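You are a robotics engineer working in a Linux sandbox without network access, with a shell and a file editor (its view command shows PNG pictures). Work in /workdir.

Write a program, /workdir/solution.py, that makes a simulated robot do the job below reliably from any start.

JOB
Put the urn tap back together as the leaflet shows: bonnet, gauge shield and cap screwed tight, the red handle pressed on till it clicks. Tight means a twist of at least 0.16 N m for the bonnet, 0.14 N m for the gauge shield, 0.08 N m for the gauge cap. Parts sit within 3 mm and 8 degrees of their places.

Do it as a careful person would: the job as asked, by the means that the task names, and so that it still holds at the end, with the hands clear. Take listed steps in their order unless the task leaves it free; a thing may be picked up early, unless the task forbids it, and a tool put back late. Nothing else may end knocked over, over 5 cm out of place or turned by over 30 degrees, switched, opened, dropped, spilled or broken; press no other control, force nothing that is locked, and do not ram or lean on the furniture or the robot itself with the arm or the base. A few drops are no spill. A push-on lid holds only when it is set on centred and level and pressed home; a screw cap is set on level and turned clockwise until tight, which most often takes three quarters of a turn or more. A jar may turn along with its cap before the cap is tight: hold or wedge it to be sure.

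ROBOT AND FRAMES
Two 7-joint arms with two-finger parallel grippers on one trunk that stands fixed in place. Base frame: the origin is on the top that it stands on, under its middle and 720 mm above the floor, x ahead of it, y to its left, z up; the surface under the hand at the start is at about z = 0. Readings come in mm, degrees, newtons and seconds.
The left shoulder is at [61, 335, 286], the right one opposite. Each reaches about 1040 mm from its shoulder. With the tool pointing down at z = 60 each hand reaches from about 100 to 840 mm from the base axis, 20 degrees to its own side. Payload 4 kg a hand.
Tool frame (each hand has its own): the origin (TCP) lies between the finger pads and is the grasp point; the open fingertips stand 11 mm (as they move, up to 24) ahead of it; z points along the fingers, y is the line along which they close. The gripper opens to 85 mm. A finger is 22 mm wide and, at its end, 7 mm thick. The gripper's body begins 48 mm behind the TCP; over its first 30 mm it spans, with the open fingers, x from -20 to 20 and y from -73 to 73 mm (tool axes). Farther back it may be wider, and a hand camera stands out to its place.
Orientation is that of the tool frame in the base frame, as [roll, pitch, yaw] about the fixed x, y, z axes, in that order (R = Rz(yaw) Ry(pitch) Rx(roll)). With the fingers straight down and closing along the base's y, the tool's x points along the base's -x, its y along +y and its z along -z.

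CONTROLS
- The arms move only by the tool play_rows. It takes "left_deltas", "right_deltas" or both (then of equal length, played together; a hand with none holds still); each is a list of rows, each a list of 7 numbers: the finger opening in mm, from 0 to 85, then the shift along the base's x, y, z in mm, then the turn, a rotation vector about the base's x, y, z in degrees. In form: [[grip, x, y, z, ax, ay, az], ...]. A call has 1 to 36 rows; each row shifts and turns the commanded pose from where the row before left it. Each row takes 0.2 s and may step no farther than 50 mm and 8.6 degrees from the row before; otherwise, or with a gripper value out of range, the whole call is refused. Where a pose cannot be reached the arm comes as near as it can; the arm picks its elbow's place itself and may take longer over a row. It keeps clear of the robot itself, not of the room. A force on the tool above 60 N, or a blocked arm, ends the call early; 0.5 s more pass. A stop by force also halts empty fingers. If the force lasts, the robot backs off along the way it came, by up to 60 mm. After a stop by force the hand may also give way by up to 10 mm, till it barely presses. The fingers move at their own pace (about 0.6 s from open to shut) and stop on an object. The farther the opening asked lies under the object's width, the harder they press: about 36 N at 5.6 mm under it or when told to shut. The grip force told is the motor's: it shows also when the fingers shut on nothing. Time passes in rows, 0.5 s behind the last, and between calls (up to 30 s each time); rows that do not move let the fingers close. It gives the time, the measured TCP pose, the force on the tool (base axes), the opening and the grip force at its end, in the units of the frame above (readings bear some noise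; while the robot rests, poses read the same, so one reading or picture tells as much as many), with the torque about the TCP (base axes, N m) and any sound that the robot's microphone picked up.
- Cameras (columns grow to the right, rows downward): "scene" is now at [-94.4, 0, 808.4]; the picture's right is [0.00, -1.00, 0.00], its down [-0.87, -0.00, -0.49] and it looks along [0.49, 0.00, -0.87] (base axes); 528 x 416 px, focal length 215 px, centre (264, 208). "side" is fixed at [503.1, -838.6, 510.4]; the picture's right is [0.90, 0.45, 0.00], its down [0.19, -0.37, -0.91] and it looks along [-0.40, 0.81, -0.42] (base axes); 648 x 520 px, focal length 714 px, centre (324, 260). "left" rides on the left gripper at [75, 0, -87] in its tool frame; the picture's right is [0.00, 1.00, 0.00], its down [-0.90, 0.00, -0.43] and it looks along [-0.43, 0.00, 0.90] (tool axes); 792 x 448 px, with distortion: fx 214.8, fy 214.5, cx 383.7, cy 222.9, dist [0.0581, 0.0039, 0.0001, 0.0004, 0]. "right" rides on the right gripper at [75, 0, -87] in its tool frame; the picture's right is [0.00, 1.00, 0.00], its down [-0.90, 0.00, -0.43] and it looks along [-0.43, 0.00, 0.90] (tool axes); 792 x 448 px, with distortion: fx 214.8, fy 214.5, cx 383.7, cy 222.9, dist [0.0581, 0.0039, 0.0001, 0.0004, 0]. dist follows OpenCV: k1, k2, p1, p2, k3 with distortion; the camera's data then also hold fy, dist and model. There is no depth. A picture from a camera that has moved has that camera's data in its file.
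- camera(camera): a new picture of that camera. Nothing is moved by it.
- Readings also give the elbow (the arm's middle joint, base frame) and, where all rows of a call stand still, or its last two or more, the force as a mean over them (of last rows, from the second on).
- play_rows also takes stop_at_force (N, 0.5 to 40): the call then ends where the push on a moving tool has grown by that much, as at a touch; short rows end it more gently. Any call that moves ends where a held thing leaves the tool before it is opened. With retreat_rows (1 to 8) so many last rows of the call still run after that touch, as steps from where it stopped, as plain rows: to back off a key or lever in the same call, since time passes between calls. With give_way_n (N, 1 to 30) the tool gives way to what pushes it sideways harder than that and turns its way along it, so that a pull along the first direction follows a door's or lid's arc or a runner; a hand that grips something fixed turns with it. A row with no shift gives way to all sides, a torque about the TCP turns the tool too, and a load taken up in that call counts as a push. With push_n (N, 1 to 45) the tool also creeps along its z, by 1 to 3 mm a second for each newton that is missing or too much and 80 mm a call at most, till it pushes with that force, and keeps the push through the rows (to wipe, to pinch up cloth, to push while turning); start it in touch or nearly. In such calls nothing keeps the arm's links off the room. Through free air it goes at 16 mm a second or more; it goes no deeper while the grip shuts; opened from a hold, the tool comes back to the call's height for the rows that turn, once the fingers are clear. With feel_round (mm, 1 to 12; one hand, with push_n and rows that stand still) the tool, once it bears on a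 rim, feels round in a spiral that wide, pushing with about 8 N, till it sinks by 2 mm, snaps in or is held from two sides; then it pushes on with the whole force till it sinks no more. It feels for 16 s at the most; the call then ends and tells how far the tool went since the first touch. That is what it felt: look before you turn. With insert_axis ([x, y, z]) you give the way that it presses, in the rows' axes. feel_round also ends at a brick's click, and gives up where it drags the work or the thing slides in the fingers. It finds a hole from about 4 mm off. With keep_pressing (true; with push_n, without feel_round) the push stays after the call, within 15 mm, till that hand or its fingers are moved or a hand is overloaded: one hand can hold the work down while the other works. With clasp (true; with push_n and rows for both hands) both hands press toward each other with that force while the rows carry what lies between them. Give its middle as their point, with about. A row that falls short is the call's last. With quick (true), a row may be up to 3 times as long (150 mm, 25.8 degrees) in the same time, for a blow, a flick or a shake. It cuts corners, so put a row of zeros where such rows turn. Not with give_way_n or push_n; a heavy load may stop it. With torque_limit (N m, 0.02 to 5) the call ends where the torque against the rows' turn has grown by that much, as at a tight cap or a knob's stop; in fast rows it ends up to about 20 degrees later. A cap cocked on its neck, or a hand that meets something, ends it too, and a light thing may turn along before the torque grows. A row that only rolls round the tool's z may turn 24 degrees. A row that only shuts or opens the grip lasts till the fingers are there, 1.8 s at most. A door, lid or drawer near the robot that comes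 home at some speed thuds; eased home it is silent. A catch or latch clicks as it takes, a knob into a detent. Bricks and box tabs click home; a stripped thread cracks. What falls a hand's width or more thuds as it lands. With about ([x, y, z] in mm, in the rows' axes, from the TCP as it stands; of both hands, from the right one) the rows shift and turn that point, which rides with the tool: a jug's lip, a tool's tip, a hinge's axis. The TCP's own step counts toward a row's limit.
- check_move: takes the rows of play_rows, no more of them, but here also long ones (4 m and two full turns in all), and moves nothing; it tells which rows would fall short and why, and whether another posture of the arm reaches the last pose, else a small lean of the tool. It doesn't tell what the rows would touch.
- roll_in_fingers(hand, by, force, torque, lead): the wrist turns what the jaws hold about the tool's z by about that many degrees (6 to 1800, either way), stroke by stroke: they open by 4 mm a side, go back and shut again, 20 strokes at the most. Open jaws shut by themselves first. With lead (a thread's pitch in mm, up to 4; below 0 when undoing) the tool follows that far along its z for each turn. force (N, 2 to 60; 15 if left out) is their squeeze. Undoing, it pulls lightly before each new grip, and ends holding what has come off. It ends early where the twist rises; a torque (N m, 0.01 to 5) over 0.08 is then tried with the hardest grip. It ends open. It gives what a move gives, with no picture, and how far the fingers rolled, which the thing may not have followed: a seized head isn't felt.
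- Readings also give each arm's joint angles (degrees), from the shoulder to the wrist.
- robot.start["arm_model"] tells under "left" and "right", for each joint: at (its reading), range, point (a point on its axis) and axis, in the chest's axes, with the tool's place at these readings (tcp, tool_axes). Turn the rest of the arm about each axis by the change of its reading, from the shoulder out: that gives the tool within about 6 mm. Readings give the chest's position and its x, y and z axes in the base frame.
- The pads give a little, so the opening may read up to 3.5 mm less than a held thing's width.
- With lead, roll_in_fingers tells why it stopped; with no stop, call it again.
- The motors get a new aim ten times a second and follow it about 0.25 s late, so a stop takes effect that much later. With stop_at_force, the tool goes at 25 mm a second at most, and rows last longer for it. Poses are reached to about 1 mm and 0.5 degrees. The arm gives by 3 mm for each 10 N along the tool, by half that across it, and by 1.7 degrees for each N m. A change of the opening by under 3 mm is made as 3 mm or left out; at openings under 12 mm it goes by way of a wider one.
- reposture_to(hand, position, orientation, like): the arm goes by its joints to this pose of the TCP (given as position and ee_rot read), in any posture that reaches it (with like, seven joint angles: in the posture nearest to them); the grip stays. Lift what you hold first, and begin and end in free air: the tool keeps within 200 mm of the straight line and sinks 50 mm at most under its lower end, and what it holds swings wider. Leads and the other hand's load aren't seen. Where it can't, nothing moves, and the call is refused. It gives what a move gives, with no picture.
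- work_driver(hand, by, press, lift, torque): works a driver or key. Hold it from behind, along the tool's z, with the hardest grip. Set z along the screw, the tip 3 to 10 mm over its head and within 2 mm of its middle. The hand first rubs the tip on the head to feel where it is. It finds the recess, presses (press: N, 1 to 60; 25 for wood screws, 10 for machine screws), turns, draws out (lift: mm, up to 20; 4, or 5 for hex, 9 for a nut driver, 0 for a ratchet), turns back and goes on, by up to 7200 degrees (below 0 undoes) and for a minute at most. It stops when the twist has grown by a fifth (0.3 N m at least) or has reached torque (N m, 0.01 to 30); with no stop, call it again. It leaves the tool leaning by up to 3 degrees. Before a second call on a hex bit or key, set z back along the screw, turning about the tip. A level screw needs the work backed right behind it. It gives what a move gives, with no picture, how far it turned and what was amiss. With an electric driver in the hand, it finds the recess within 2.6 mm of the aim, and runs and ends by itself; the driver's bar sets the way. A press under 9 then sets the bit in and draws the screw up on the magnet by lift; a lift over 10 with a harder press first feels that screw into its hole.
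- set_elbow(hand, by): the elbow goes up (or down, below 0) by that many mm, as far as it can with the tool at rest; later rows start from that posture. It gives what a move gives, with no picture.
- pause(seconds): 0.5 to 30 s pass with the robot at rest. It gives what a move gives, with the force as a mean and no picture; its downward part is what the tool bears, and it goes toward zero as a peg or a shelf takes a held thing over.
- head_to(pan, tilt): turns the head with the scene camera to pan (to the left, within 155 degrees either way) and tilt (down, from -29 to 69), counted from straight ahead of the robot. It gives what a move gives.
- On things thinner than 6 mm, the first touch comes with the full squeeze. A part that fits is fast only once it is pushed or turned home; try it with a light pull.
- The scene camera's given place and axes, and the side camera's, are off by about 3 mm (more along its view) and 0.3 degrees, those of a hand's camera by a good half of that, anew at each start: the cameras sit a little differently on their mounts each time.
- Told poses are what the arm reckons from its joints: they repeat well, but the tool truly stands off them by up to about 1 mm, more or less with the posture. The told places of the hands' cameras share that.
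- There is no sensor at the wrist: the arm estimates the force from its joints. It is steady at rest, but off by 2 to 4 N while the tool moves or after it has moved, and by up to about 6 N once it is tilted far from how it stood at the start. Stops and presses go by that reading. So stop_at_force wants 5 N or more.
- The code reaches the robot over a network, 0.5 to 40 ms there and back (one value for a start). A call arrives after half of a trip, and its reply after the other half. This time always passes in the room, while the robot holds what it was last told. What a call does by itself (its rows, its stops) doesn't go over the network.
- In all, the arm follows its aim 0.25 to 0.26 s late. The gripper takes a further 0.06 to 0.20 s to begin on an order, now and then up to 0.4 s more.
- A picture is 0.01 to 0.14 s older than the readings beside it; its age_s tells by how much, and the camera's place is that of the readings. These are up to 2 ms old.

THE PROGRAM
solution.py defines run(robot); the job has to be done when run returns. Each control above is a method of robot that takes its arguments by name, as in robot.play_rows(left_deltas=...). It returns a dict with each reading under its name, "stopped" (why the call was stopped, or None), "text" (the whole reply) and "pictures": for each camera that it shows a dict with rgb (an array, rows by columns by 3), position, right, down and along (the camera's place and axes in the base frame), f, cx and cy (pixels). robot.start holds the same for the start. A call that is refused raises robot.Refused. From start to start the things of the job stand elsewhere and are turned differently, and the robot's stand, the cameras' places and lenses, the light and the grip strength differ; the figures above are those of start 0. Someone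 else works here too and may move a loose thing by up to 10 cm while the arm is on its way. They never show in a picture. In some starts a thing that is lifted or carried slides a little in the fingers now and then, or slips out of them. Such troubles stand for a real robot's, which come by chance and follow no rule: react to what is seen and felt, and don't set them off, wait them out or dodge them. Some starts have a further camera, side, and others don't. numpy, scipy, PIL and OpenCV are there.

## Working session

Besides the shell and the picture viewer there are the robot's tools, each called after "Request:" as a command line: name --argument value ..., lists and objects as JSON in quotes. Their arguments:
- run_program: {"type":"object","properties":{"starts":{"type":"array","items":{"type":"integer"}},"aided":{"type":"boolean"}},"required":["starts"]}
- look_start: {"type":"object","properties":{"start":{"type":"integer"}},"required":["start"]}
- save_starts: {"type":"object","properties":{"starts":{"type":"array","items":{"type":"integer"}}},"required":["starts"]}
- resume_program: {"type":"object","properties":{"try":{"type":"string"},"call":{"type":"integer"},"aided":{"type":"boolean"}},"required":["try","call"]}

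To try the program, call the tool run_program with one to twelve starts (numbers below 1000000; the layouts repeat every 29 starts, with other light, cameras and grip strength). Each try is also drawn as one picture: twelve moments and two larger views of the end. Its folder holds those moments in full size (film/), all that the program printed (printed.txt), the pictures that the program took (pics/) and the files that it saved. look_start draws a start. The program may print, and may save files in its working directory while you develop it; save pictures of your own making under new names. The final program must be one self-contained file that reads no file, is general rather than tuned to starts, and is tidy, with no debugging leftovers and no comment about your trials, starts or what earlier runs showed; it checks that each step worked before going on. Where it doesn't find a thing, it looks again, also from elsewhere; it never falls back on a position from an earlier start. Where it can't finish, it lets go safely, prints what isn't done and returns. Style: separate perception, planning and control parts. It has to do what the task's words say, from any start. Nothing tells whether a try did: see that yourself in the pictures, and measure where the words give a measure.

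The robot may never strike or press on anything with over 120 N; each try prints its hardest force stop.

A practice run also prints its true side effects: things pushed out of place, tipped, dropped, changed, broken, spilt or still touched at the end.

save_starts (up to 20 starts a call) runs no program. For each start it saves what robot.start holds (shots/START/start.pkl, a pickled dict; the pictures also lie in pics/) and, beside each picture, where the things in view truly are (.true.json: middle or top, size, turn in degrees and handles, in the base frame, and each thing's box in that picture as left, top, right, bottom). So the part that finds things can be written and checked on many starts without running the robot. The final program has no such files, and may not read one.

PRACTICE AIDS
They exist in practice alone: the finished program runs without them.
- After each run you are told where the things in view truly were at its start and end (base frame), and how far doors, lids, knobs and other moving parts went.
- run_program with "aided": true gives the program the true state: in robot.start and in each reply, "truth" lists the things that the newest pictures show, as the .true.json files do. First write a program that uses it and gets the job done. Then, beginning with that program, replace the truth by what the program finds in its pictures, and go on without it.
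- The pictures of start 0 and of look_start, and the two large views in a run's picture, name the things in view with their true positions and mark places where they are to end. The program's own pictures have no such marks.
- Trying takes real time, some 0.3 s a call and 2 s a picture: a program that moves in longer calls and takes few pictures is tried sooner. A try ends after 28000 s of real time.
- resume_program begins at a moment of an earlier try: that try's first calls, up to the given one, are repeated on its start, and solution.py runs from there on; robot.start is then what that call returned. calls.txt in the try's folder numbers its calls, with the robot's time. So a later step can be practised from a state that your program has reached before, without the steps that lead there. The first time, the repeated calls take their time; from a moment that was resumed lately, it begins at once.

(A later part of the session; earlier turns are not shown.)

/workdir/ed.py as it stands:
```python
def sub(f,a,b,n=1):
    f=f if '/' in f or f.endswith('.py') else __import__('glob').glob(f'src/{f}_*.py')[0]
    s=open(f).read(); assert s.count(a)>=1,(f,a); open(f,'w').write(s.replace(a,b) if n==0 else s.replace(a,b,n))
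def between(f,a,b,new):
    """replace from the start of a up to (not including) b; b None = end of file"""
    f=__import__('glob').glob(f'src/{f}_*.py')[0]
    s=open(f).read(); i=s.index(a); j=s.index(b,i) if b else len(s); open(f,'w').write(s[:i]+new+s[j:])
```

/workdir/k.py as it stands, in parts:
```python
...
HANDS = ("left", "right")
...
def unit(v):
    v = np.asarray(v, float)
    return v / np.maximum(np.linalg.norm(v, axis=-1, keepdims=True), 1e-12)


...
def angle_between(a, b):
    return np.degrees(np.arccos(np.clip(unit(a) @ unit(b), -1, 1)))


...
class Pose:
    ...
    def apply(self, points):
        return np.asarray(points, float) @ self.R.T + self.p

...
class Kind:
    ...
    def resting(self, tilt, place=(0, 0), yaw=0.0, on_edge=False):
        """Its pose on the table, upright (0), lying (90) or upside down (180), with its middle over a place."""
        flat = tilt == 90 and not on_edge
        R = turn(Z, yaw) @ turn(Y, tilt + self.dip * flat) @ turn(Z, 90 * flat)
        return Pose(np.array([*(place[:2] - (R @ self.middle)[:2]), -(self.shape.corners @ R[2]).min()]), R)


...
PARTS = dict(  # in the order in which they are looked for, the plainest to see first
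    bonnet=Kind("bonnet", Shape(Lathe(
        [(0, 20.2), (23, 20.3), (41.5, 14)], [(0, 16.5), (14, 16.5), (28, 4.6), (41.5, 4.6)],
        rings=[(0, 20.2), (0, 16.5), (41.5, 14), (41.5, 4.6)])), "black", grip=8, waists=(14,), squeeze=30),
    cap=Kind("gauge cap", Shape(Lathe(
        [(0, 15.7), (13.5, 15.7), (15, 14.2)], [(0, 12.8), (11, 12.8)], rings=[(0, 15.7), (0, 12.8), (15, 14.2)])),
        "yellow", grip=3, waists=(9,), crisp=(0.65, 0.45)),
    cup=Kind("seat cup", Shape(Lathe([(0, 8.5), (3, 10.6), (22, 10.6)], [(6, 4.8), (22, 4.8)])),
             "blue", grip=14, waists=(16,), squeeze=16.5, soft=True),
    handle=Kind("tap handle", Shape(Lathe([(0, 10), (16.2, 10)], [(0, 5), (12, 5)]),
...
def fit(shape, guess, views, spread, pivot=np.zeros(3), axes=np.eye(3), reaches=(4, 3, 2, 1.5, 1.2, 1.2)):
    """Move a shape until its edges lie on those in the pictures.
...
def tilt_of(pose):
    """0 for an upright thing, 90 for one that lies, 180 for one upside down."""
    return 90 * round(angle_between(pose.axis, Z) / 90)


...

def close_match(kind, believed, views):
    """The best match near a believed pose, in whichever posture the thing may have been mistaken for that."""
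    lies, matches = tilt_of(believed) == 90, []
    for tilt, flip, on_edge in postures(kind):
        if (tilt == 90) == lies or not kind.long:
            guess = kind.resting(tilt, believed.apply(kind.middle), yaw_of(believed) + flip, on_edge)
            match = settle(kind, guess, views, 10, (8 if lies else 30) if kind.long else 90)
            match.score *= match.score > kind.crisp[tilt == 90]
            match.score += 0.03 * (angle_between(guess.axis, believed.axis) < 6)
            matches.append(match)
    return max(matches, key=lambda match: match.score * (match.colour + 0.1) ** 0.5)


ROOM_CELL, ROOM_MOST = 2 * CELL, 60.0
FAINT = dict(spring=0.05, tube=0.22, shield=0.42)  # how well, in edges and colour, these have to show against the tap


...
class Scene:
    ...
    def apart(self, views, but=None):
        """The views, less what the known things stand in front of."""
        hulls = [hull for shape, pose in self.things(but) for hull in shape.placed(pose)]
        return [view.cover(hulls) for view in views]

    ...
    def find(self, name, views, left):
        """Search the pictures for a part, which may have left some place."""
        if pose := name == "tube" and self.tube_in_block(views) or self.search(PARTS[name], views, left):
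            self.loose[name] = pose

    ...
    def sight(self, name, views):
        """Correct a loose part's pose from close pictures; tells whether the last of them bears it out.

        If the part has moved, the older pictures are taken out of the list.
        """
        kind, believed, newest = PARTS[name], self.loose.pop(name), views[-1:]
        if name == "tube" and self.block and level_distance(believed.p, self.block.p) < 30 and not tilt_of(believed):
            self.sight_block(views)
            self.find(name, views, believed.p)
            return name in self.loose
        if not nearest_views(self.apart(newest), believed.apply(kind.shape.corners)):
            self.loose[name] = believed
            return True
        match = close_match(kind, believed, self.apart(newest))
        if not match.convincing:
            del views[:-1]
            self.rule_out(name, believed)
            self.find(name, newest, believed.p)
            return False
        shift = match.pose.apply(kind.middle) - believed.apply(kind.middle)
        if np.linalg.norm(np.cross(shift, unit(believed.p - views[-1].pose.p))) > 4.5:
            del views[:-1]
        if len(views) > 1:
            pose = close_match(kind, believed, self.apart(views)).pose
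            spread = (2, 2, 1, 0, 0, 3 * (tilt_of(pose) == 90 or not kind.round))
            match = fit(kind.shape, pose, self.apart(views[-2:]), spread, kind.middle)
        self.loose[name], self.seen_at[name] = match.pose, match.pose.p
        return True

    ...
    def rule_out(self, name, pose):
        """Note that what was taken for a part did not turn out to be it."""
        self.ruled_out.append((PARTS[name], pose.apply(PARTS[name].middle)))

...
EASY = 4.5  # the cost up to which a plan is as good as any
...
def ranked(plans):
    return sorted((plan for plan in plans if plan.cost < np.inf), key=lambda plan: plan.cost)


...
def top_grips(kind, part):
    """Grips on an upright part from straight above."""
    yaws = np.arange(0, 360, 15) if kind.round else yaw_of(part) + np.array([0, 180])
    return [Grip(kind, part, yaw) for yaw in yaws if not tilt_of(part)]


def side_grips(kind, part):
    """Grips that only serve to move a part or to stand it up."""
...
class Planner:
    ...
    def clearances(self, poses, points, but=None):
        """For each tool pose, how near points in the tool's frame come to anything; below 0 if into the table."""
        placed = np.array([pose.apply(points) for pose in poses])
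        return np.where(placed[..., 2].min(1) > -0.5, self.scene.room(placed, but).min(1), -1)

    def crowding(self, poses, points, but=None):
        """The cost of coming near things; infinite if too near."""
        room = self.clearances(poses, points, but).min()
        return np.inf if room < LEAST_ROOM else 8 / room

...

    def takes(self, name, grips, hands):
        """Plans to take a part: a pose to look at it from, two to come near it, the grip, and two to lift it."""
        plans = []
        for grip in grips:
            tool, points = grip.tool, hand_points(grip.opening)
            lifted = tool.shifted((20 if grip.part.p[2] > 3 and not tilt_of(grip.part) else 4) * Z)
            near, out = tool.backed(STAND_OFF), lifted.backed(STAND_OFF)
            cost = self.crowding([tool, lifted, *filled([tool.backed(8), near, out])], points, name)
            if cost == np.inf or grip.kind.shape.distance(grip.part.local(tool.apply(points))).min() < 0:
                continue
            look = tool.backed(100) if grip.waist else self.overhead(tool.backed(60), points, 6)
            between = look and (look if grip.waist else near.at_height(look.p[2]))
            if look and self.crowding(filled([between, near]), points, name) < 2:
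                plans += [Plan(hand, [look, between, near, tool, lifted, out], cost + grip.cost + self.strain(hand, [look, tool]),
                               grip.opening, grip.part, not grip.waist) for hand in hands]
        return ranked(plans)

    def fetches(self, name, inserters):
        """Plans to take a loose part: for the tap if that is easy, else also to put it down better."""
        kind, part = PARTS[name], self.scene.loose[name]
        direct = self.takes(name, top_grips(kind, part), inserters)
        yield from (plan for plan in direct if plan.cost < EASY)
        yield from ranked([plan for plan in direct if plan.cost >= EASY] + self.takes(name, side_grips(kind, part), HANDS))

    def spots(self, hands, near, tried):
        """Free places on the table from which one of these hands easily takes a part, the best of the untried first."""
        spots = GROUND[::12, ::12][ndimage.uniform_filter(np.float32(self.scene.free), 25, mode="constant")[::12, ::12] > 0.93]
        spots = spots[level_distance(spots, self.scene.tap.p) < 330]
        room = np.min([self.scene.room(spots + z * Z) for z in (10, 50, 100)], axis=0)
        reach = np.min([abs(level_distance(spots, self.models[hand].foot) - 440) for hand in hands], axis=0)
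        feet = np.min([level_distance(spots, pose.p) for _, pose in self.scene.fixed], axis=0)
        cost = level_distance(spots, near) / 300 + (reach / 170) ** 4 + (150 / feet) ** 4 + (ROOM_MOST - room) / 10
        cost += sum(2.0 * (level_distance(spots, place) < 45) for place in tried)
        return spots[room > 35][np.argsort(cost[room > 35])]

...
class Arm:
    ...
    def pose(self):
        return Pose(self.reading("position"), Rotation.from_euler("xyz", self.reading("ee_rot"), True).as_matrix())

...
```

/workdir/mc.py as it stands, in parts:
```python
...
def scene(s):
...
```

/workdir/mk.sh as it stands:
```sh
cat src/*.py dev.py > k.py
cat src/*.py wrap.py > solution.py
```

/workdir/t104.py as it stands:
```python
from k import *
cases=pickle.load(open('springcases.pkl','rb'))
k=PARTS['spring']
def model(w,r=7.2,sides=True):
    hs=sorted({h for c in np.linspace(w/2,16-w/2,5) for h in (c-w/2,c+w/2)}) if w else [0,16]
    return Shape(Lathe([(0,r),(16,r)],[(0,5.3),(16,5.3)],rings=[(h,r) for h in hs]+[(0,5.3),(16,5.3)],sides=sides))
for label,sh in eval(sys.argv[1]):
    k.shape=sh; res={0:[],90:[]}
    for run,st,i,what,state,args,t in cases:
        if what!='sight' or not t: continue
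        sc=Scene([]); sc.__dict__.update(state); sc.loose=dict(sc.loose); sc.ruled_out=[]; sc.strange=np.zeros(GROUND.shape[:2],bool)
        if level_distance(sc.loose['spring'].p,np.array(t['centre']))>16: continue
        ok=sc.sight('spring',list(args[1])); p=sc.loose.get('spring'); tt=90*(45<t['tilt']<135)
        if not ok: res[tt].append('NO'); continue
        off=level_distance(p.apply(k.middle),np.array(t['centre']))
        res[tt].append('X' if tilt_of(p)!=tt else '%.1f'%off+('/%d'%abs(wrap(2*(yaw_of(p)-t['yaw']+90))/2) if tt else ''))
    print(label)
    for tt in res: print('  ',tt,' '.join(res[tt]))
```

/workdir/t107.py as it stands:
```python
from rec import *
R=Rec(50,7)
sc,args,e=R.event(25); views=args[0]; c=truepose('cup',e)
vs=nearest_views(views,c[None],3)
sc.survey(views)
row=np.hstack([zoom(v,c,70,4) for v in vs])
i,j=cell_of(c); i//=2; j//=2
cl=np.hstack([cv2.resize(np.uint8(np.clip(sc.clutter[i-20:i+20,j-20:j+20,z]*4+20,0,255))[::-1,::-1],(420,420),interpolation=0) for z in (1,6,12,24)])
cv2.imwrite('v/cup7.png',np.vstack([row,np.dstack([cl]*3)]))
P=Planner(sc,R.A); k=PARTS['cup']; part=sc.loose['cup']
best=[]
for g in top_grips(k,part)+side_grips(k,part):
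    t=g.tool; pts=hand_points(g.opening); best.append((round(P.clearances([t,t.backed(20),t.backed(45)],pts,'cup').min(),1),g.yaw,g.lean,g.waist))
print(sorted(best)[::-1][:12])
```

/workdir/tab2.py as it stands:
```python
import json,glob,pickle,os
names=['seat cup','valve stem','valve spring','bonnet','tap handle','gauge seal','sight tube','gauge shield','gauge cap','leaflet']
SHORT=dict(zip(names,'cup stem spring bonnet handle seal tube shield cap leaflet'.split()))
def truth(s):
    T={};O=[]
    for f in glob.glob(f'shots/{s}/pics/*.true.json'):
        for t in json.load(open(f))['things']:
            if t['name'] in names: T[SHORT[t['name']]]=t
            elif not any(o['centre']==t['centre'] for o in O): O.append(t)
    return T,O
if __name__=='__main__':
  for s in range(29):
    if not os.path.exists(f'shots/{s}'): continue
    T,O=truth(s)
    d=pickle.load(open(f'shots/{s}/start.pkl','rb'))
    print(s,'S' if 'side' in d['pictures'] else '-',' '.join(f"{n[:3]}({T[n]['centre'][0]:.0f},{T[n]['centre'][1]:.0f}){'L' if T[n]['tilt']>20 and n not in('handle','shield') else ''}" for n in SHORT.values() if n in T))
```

View /workdir/v/cup7.png

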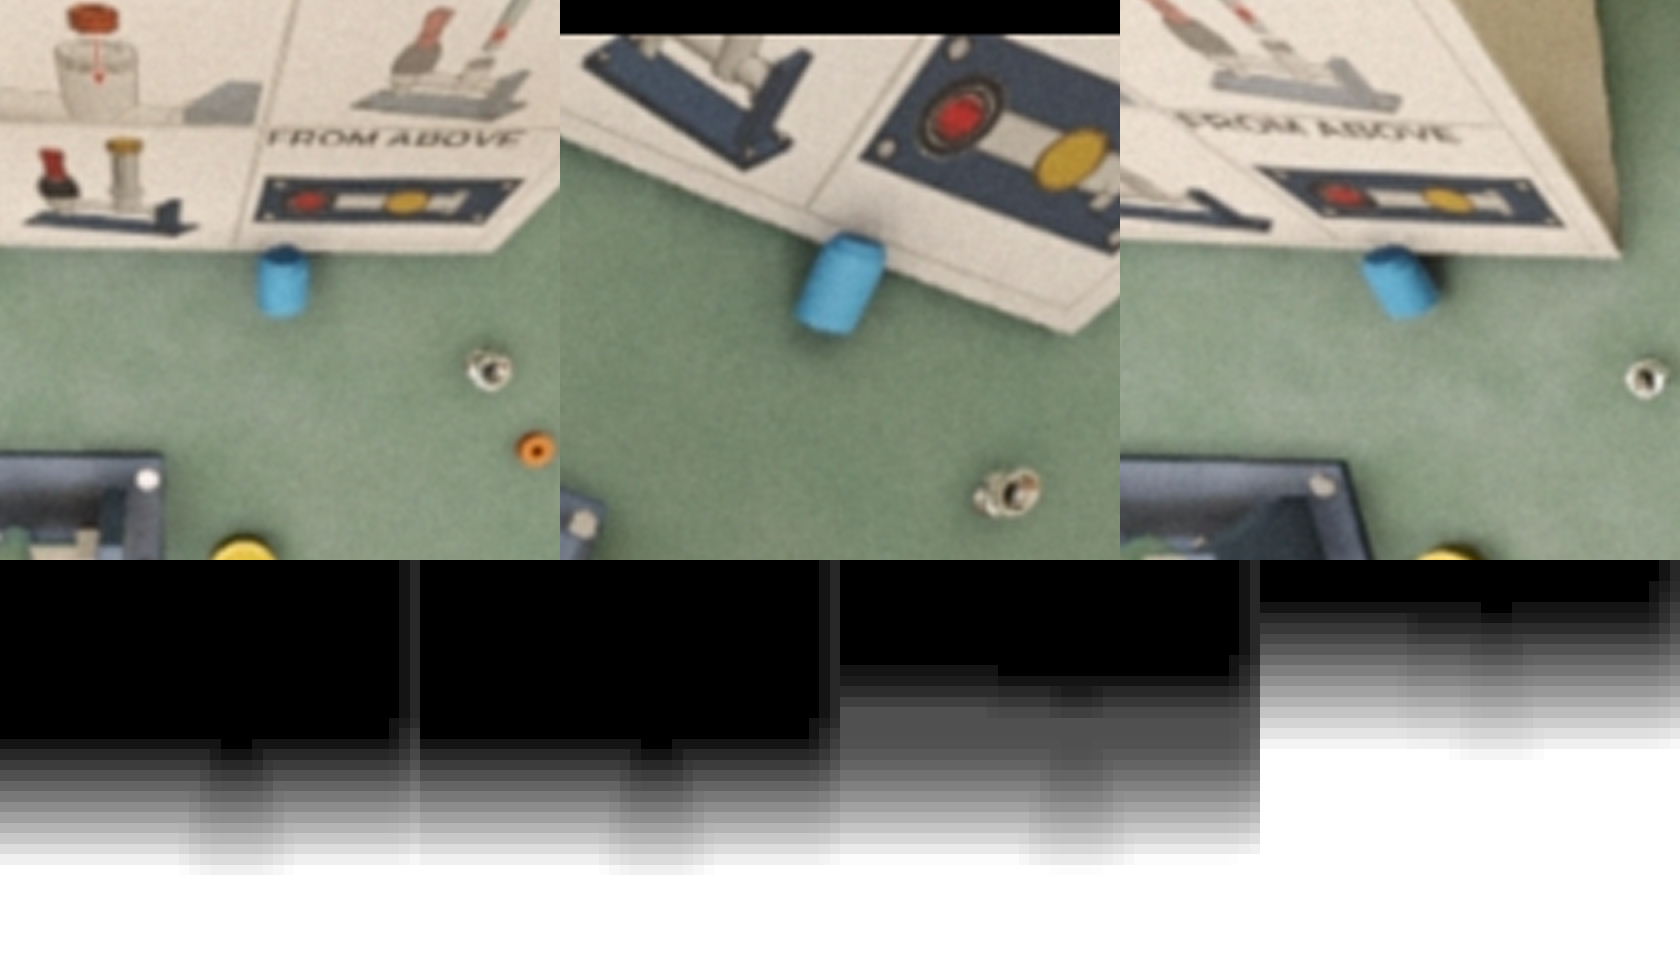

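```bash
cd /workdir && cat > fix11.py <<'E'
from ed import *
sub('g','''def close_match(kind, believed, views):
    """The best match near a believed pose, in whichever posture the thing may have been mistaken for that."""''',
'''def close_match(kind, believed, views, crisp=(0, 0)):
    """The best match near a believed pose, in whichever posture the thing may have been mistaken for that."""''')
sub('g','kind.crisp[tilt == 90]','crisp[tilt == 90]')
sub('g','''

ROOM_CELL, ROOM_MOST =''','''

def still_there(kind, believed, view):
    """Whether a view shows a thing where it is believed to be."""
    match = close_match(kind, believed, [view])
    shift = match.pose.apply(kind.middle) - believed.apply(kind.middle)
    return match.convincing and np.linalg.norm(np.cross(shift, unit(believed.p - view.pose.p))) < 4.5


ROOM_CELL, ROOM_MOST =''')
between('g','''        match = close_match(kind, believed, self.apart(newest))''','''        self.loose[name], self.seen_at[name]''','''        if len(views) > 1 and not still_there(kind, believed, *self.apart(newest)):
            del views[:-1]
        match = close_match(kind, believed, self.apart(views), kind.crisp)
        if not match.convincing:
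            del views[:-1]
            self.rule_out(name, believed)
            self.find(name, newest, believed.p)
            return False
        if len(views) > 1:
            spread = (2, 2, 1, 0, 0, 3 * (tilt_of(match.pose) == 90 or not kind.round))
            match = fit(kind.shape, match.pose, self.apart(views[-2:]), spread, kind.middle)
''')
sub('i','''how near points in the tool's frame come to anything; below 0 if into the table."""''','''how near points in the tool's frame come to anything; well below 0 if into the table."""''')
sub('i','self.scene.room(placed, but).min(1), -1)','self.scene.room(placed, but).min(1), -5)')
sub('i','''    def crowding(self, poses, points, but=None):
        """The cost of coming near things; infinite if too near."""
        room = self.clearances(poses, points, but).min()''','''    def crowding(self, poses, points, but=None, leeway=0.0):
        """The cost of coming near things; infinite if too near."""
        room = self.clearances(poses, points, but).min() + leeway''')
sub('i','def takes(self, name, grips, hands):','def takes(self, name, grips, hands, leeway=0.0):')
sub('i','near, out])], points, name)','near, out])], points, name, leeway)')
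between('i','    def fetches(','    def spots(','''    def fetches(self, name, inserters):
        """Plans to take a loose part: for the tap if that is easy, else also to put it down better.

        The last of them are for a part that is hemmed in, where the fingers have to feel their way.
        """
        kind, part = PARTS[name], self.scene.loose[name]
        for leeway in (0, 3.5, 7):
            direct = self.takes(name, top_grips(kind, part), inserters, leeway)
            yield from (plan for plan in direct if plan.cost < EASY)
            others = self.takes(name, side_grips(kind, part), HANDS, leeway)
            yield from ranked(others + [plan for plan in direct if plan.cost >= EASY])

''')
E
python fix11.py; sh mk.sh; (python t104.py "[('plain',model(0))]" > o1.txt &); cat >> t107.py <<'E'
for part in (part,k.resting(90,c,0),k.resting(90,c,180)):
    sc.loose['cup']=part
    print([(p.hand,round(p.cost,1),round(angle_between(p.poses[3].axis,-Z))) for p in islice(P.fetches('cup',HANDS),8)])
E
python t107.py; cat o1.txt; grep -n "no hand" -B22 runs/050_start8/trace.txt | head -40 | cut -c1-200;  awk '/take left|take right/{l=$0} 1' runs/050_start8/trace.txt | sed -n '/^12[0-9] /p' | cut -c1-200 | head -20
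```

```text
[(np.float64(-0.1), 180, 1, 16), (np.float64(-0.1), 165, 1, 16), (np.float64(-1.1), 195, 1, 16), (np.float64(-1.5), 0, 61, 16), (np.float64(-2.3), 345, 61, 16), (np.float64(-3.1), 0, 51, 16), (np.float64(-4.1), np.int64(180), 0.0, 0.0), (np.float64(-4.4), 345, 51, 16), (np.float64(-5.0), 345, 41, 16), (np.float64(-5.0), 345, 31, 16), (np.float64(-5.0), 345, 21, 16), (np.float64(-5.0), 345, 11, 16)]
[('left', np.float64(7.2), 1), ('right', np.float64(7.6), 1), ('left', np.float64(7.6), 1), ('right', np.float64(9.0), 1), ('left', np.float64(5.8), 1), ('left', np.float64(5.9), 1), ('right', np.float64(6.4), 1), ('left', np.float64(6.4), 1)]
[]
[('left', np.float64(9.0), 40), ('left', np.float64(10.1), 60), ('left', np.float64(13.5), 30), ('left', np.float64(14.4), 30), ('left', np.float64(14.5), 40)]
120  221.4 r play (4, array([ 0.,  0., 45.]))  -> [151.6 246.2  79.2] F [ 0.2 -0.6 -1.7] w 40.9 32.9 q [67, 53, -27, 72, 25, 60, -23]   
122  224.8 r play (13, array([ 62.7, -57.7, 100. ]))  -> [214.  187.8 179.8] F [ 1.7  0.4 -0.9] w 40.9 33.0 q [57, 41, -30, 76, 21, 68, -14]   
123  229.3 r play (15, array([-46.6, -37.9,   0. ]))  -> [167.9 150.7 179.3] F [ 0.  -1.   0.4] w 40.9 33.1 q [99, 51, -18, 93, 68, 91, -150]   
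124  231.4 r play (8, array([ -6.1,  10.2, -80.6]))  -> [161.7 160.5  98.3] F [-0.9 -1.5  1. ] w 40.9 32.7 q [98, 62, -19, 90, 71, 90, -156]   
125  232.4 r play (1, array([0., 0., 0.]))  -> [161.7 160.5  98.4] F [-0.9 -1.6  1.2] w 54.8 0.1 q [98, 62, -19, 90, 71, 90, -156]   
126  235.3 r play (12, array([-45.4,   0. ,  21.1]))  -> [116.2 160.1 119.8] F [-0.9 -1.3  1.2] w 54.8 0.1 q [98, 62, -29, 86, 72, 100, -156]   
127  235.3 PIC 19 right
128  237.9 r play (1, array([0., 0., 0.]))  -> [116.2 160.1 119.8] F [-0.9 -1.3  1.2] w 54.8 0.3 q [98, 62, -29, 86, 72, 100, -156]   
128  237.9 >> survey 
```

```bash
cd /workdir && cat o1.txt; python - <<'E'
from ed import *
sub('c','grip=8, waists=(14,)','grip=8, waists=(14, 3)')
sub('c','grip=3, waists=(9,)','grip=3, waists=(9, 2)')
sub('c','grip=14, waists=(16,)','grip=14, waists=(16, 4)')
E
sh mk.sh; cp -r src src_bak_051; timeout 500 python mc.py 7 20 2>&1 | tail -25 | cut -c1-170
```

```text
plain
   0 1.7 1.7 0.4 0.4 1.1 1.1 0.6 0.5 1.0 1.1 0.4 0.6 1.4 1.3 0.7 0.7 0.6 0.5 0.6 0.6 0.7 0.6 0.4 0.6 1.0 0.9 0.5 1.5 1.3 1.1 1.0 0.7 0.5 1.0 1.0 0.4 0.4 0.5 0.4 0.8 0.9 X 0.4 0.1 0.9 1.6 1.5 0.9 0.9
   90 1.5/1 1.5/1 2.5/4 1.3/8 1.7/0 3.1/84 1.5/0 0.7/0 1.1/1 1.1/1 0.2/1 2.7/3 2.5/1 2.4/4 2.4/8 0.4/7 3.1/6 4.3/2 4.5/5 5.4/2 5.3/1 3.2/3 0.6/10 0.6/6 0.9/3 8.1/86 0.7/2 1.0/3 1.8/0 1.0/0
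```

```bash
cd /workdir && cat mc.py | head -60
```

```text
from k import *
from tab2 import truth
import t22
A=t22.A; taps=pickle.load(open('v/taps.pkl','rb')); base=t22.scene(7)
def scene(s):
    T,O=truth(s); sc=Scene([A[h].foot for h in HANDS])
    sc.tap=t22.scene(24).tap if s==24 else Pose(*taps[s])
    L=np.array(T['leaflet']['centre']); 
    if L[1]<-500: L=sc.tap.p+[223,-48,0]
    x,y=GROUND[::2,::2,0],GROUND[::2,::2,1]
    h=np.where((abs(x-L[0])<110)&(abs(y-L[1])<215),np.clip(1.8*(x-L[0]+104),45,270),0)
    off=sc.tap.p[:2]-[230,-11]
    h=np.maximum(h,45*((x-off[0]>190)&(x-off[0]<400)&(y-off[1]<-375))); h=np.maximum(h,45*((x<330)&(y-off[1]>430)&(x>30)&(s!=24)))
    sc.clutter=distance_grid(h); sc.wall=L[0]+250
    sc.free=(np.kron(h,np.ones((2,2)))==0)[:GROUND.shape[0],:GROUND.shape[1]]&(GROUND[...,0]>-40)&(GROUND[...,1]<400)
    for n,k in PARTS.items():
        c=np.array(T[n]['centre'],float)
        if n=='tube':
            R=turn(Z,T[n]['yaw']); sc.block=Pose(c*LEVEL-R@[25,0,0],R); sc.loose[n]=sc.block@TUBE_IN_BLOCK
        else: sc.loose[n]=k.resting(90*(T[n]['tilt']>45),c,T[n]['yaw']-90)
    return sc
def desc(p):
    g=p.poses[3] if len(p.poses)>3 else p.poses[1]; pol=A[p.hand].polar(g)
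    return '%s c%.1f w%.0f d%.0f tw%.0f l%.0f r%.0f'%(p.hand[0],p.cost,pol[0],pol[1],pol[5],angle_between(g.axis,-Z),57*g.R[2,1])
def dry(sc,verbose=False,only=None):
    P=Planner(sc,A); outs=[]
    for step in STEPS:
        n=step.part; k=PARTS[n]; bad=False
        if not only or n in only:
          I={h:P.insertions(step,h) for h in HANDS}; ins=[h for h in HANDS if I[h]]
          out=n+' %s ins:'%sc.loose[n].apply(k.middle)[:2].round()+''.join(h[0] for h in ins); bad=not ins
          for it in range(4):
            D=list(islice(P.fetches(n,ins),1))
            if not D: out+=' | NONE'; bad=True; break
            p=D[0]; out+=(' | direct ' if p.direct else ' | take ')+desc(p); bad|=p.cost>(4.5 if p.direct else 12)
            if p.direct: break
            load=Load(n,p.poses[3].inverse()@p.part); del sc.loose[n]
            q=next(P.set_downs(p.hand,p.poses[5],load,p.opening-14,ins),None)
            if not q: out+=' NO SETDOWN'; bad=True; break
            out+=' down %s t%d'%(q.part.p[:2].round(),tilt_of(q.part)); sc.loose[n]=q.part
          if bad or verbose: outs.append(out)
        sc.loose.pop(n,None); sc.fitted[n]=sc.tap@at(step.x,0,step.home)
    return outs
if __name__=='__main__':
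    for s in map(int,sys.argv[1:]):
        t=time.time()
        for o in dry(scene(s)): print(s,o,flush=True)
```

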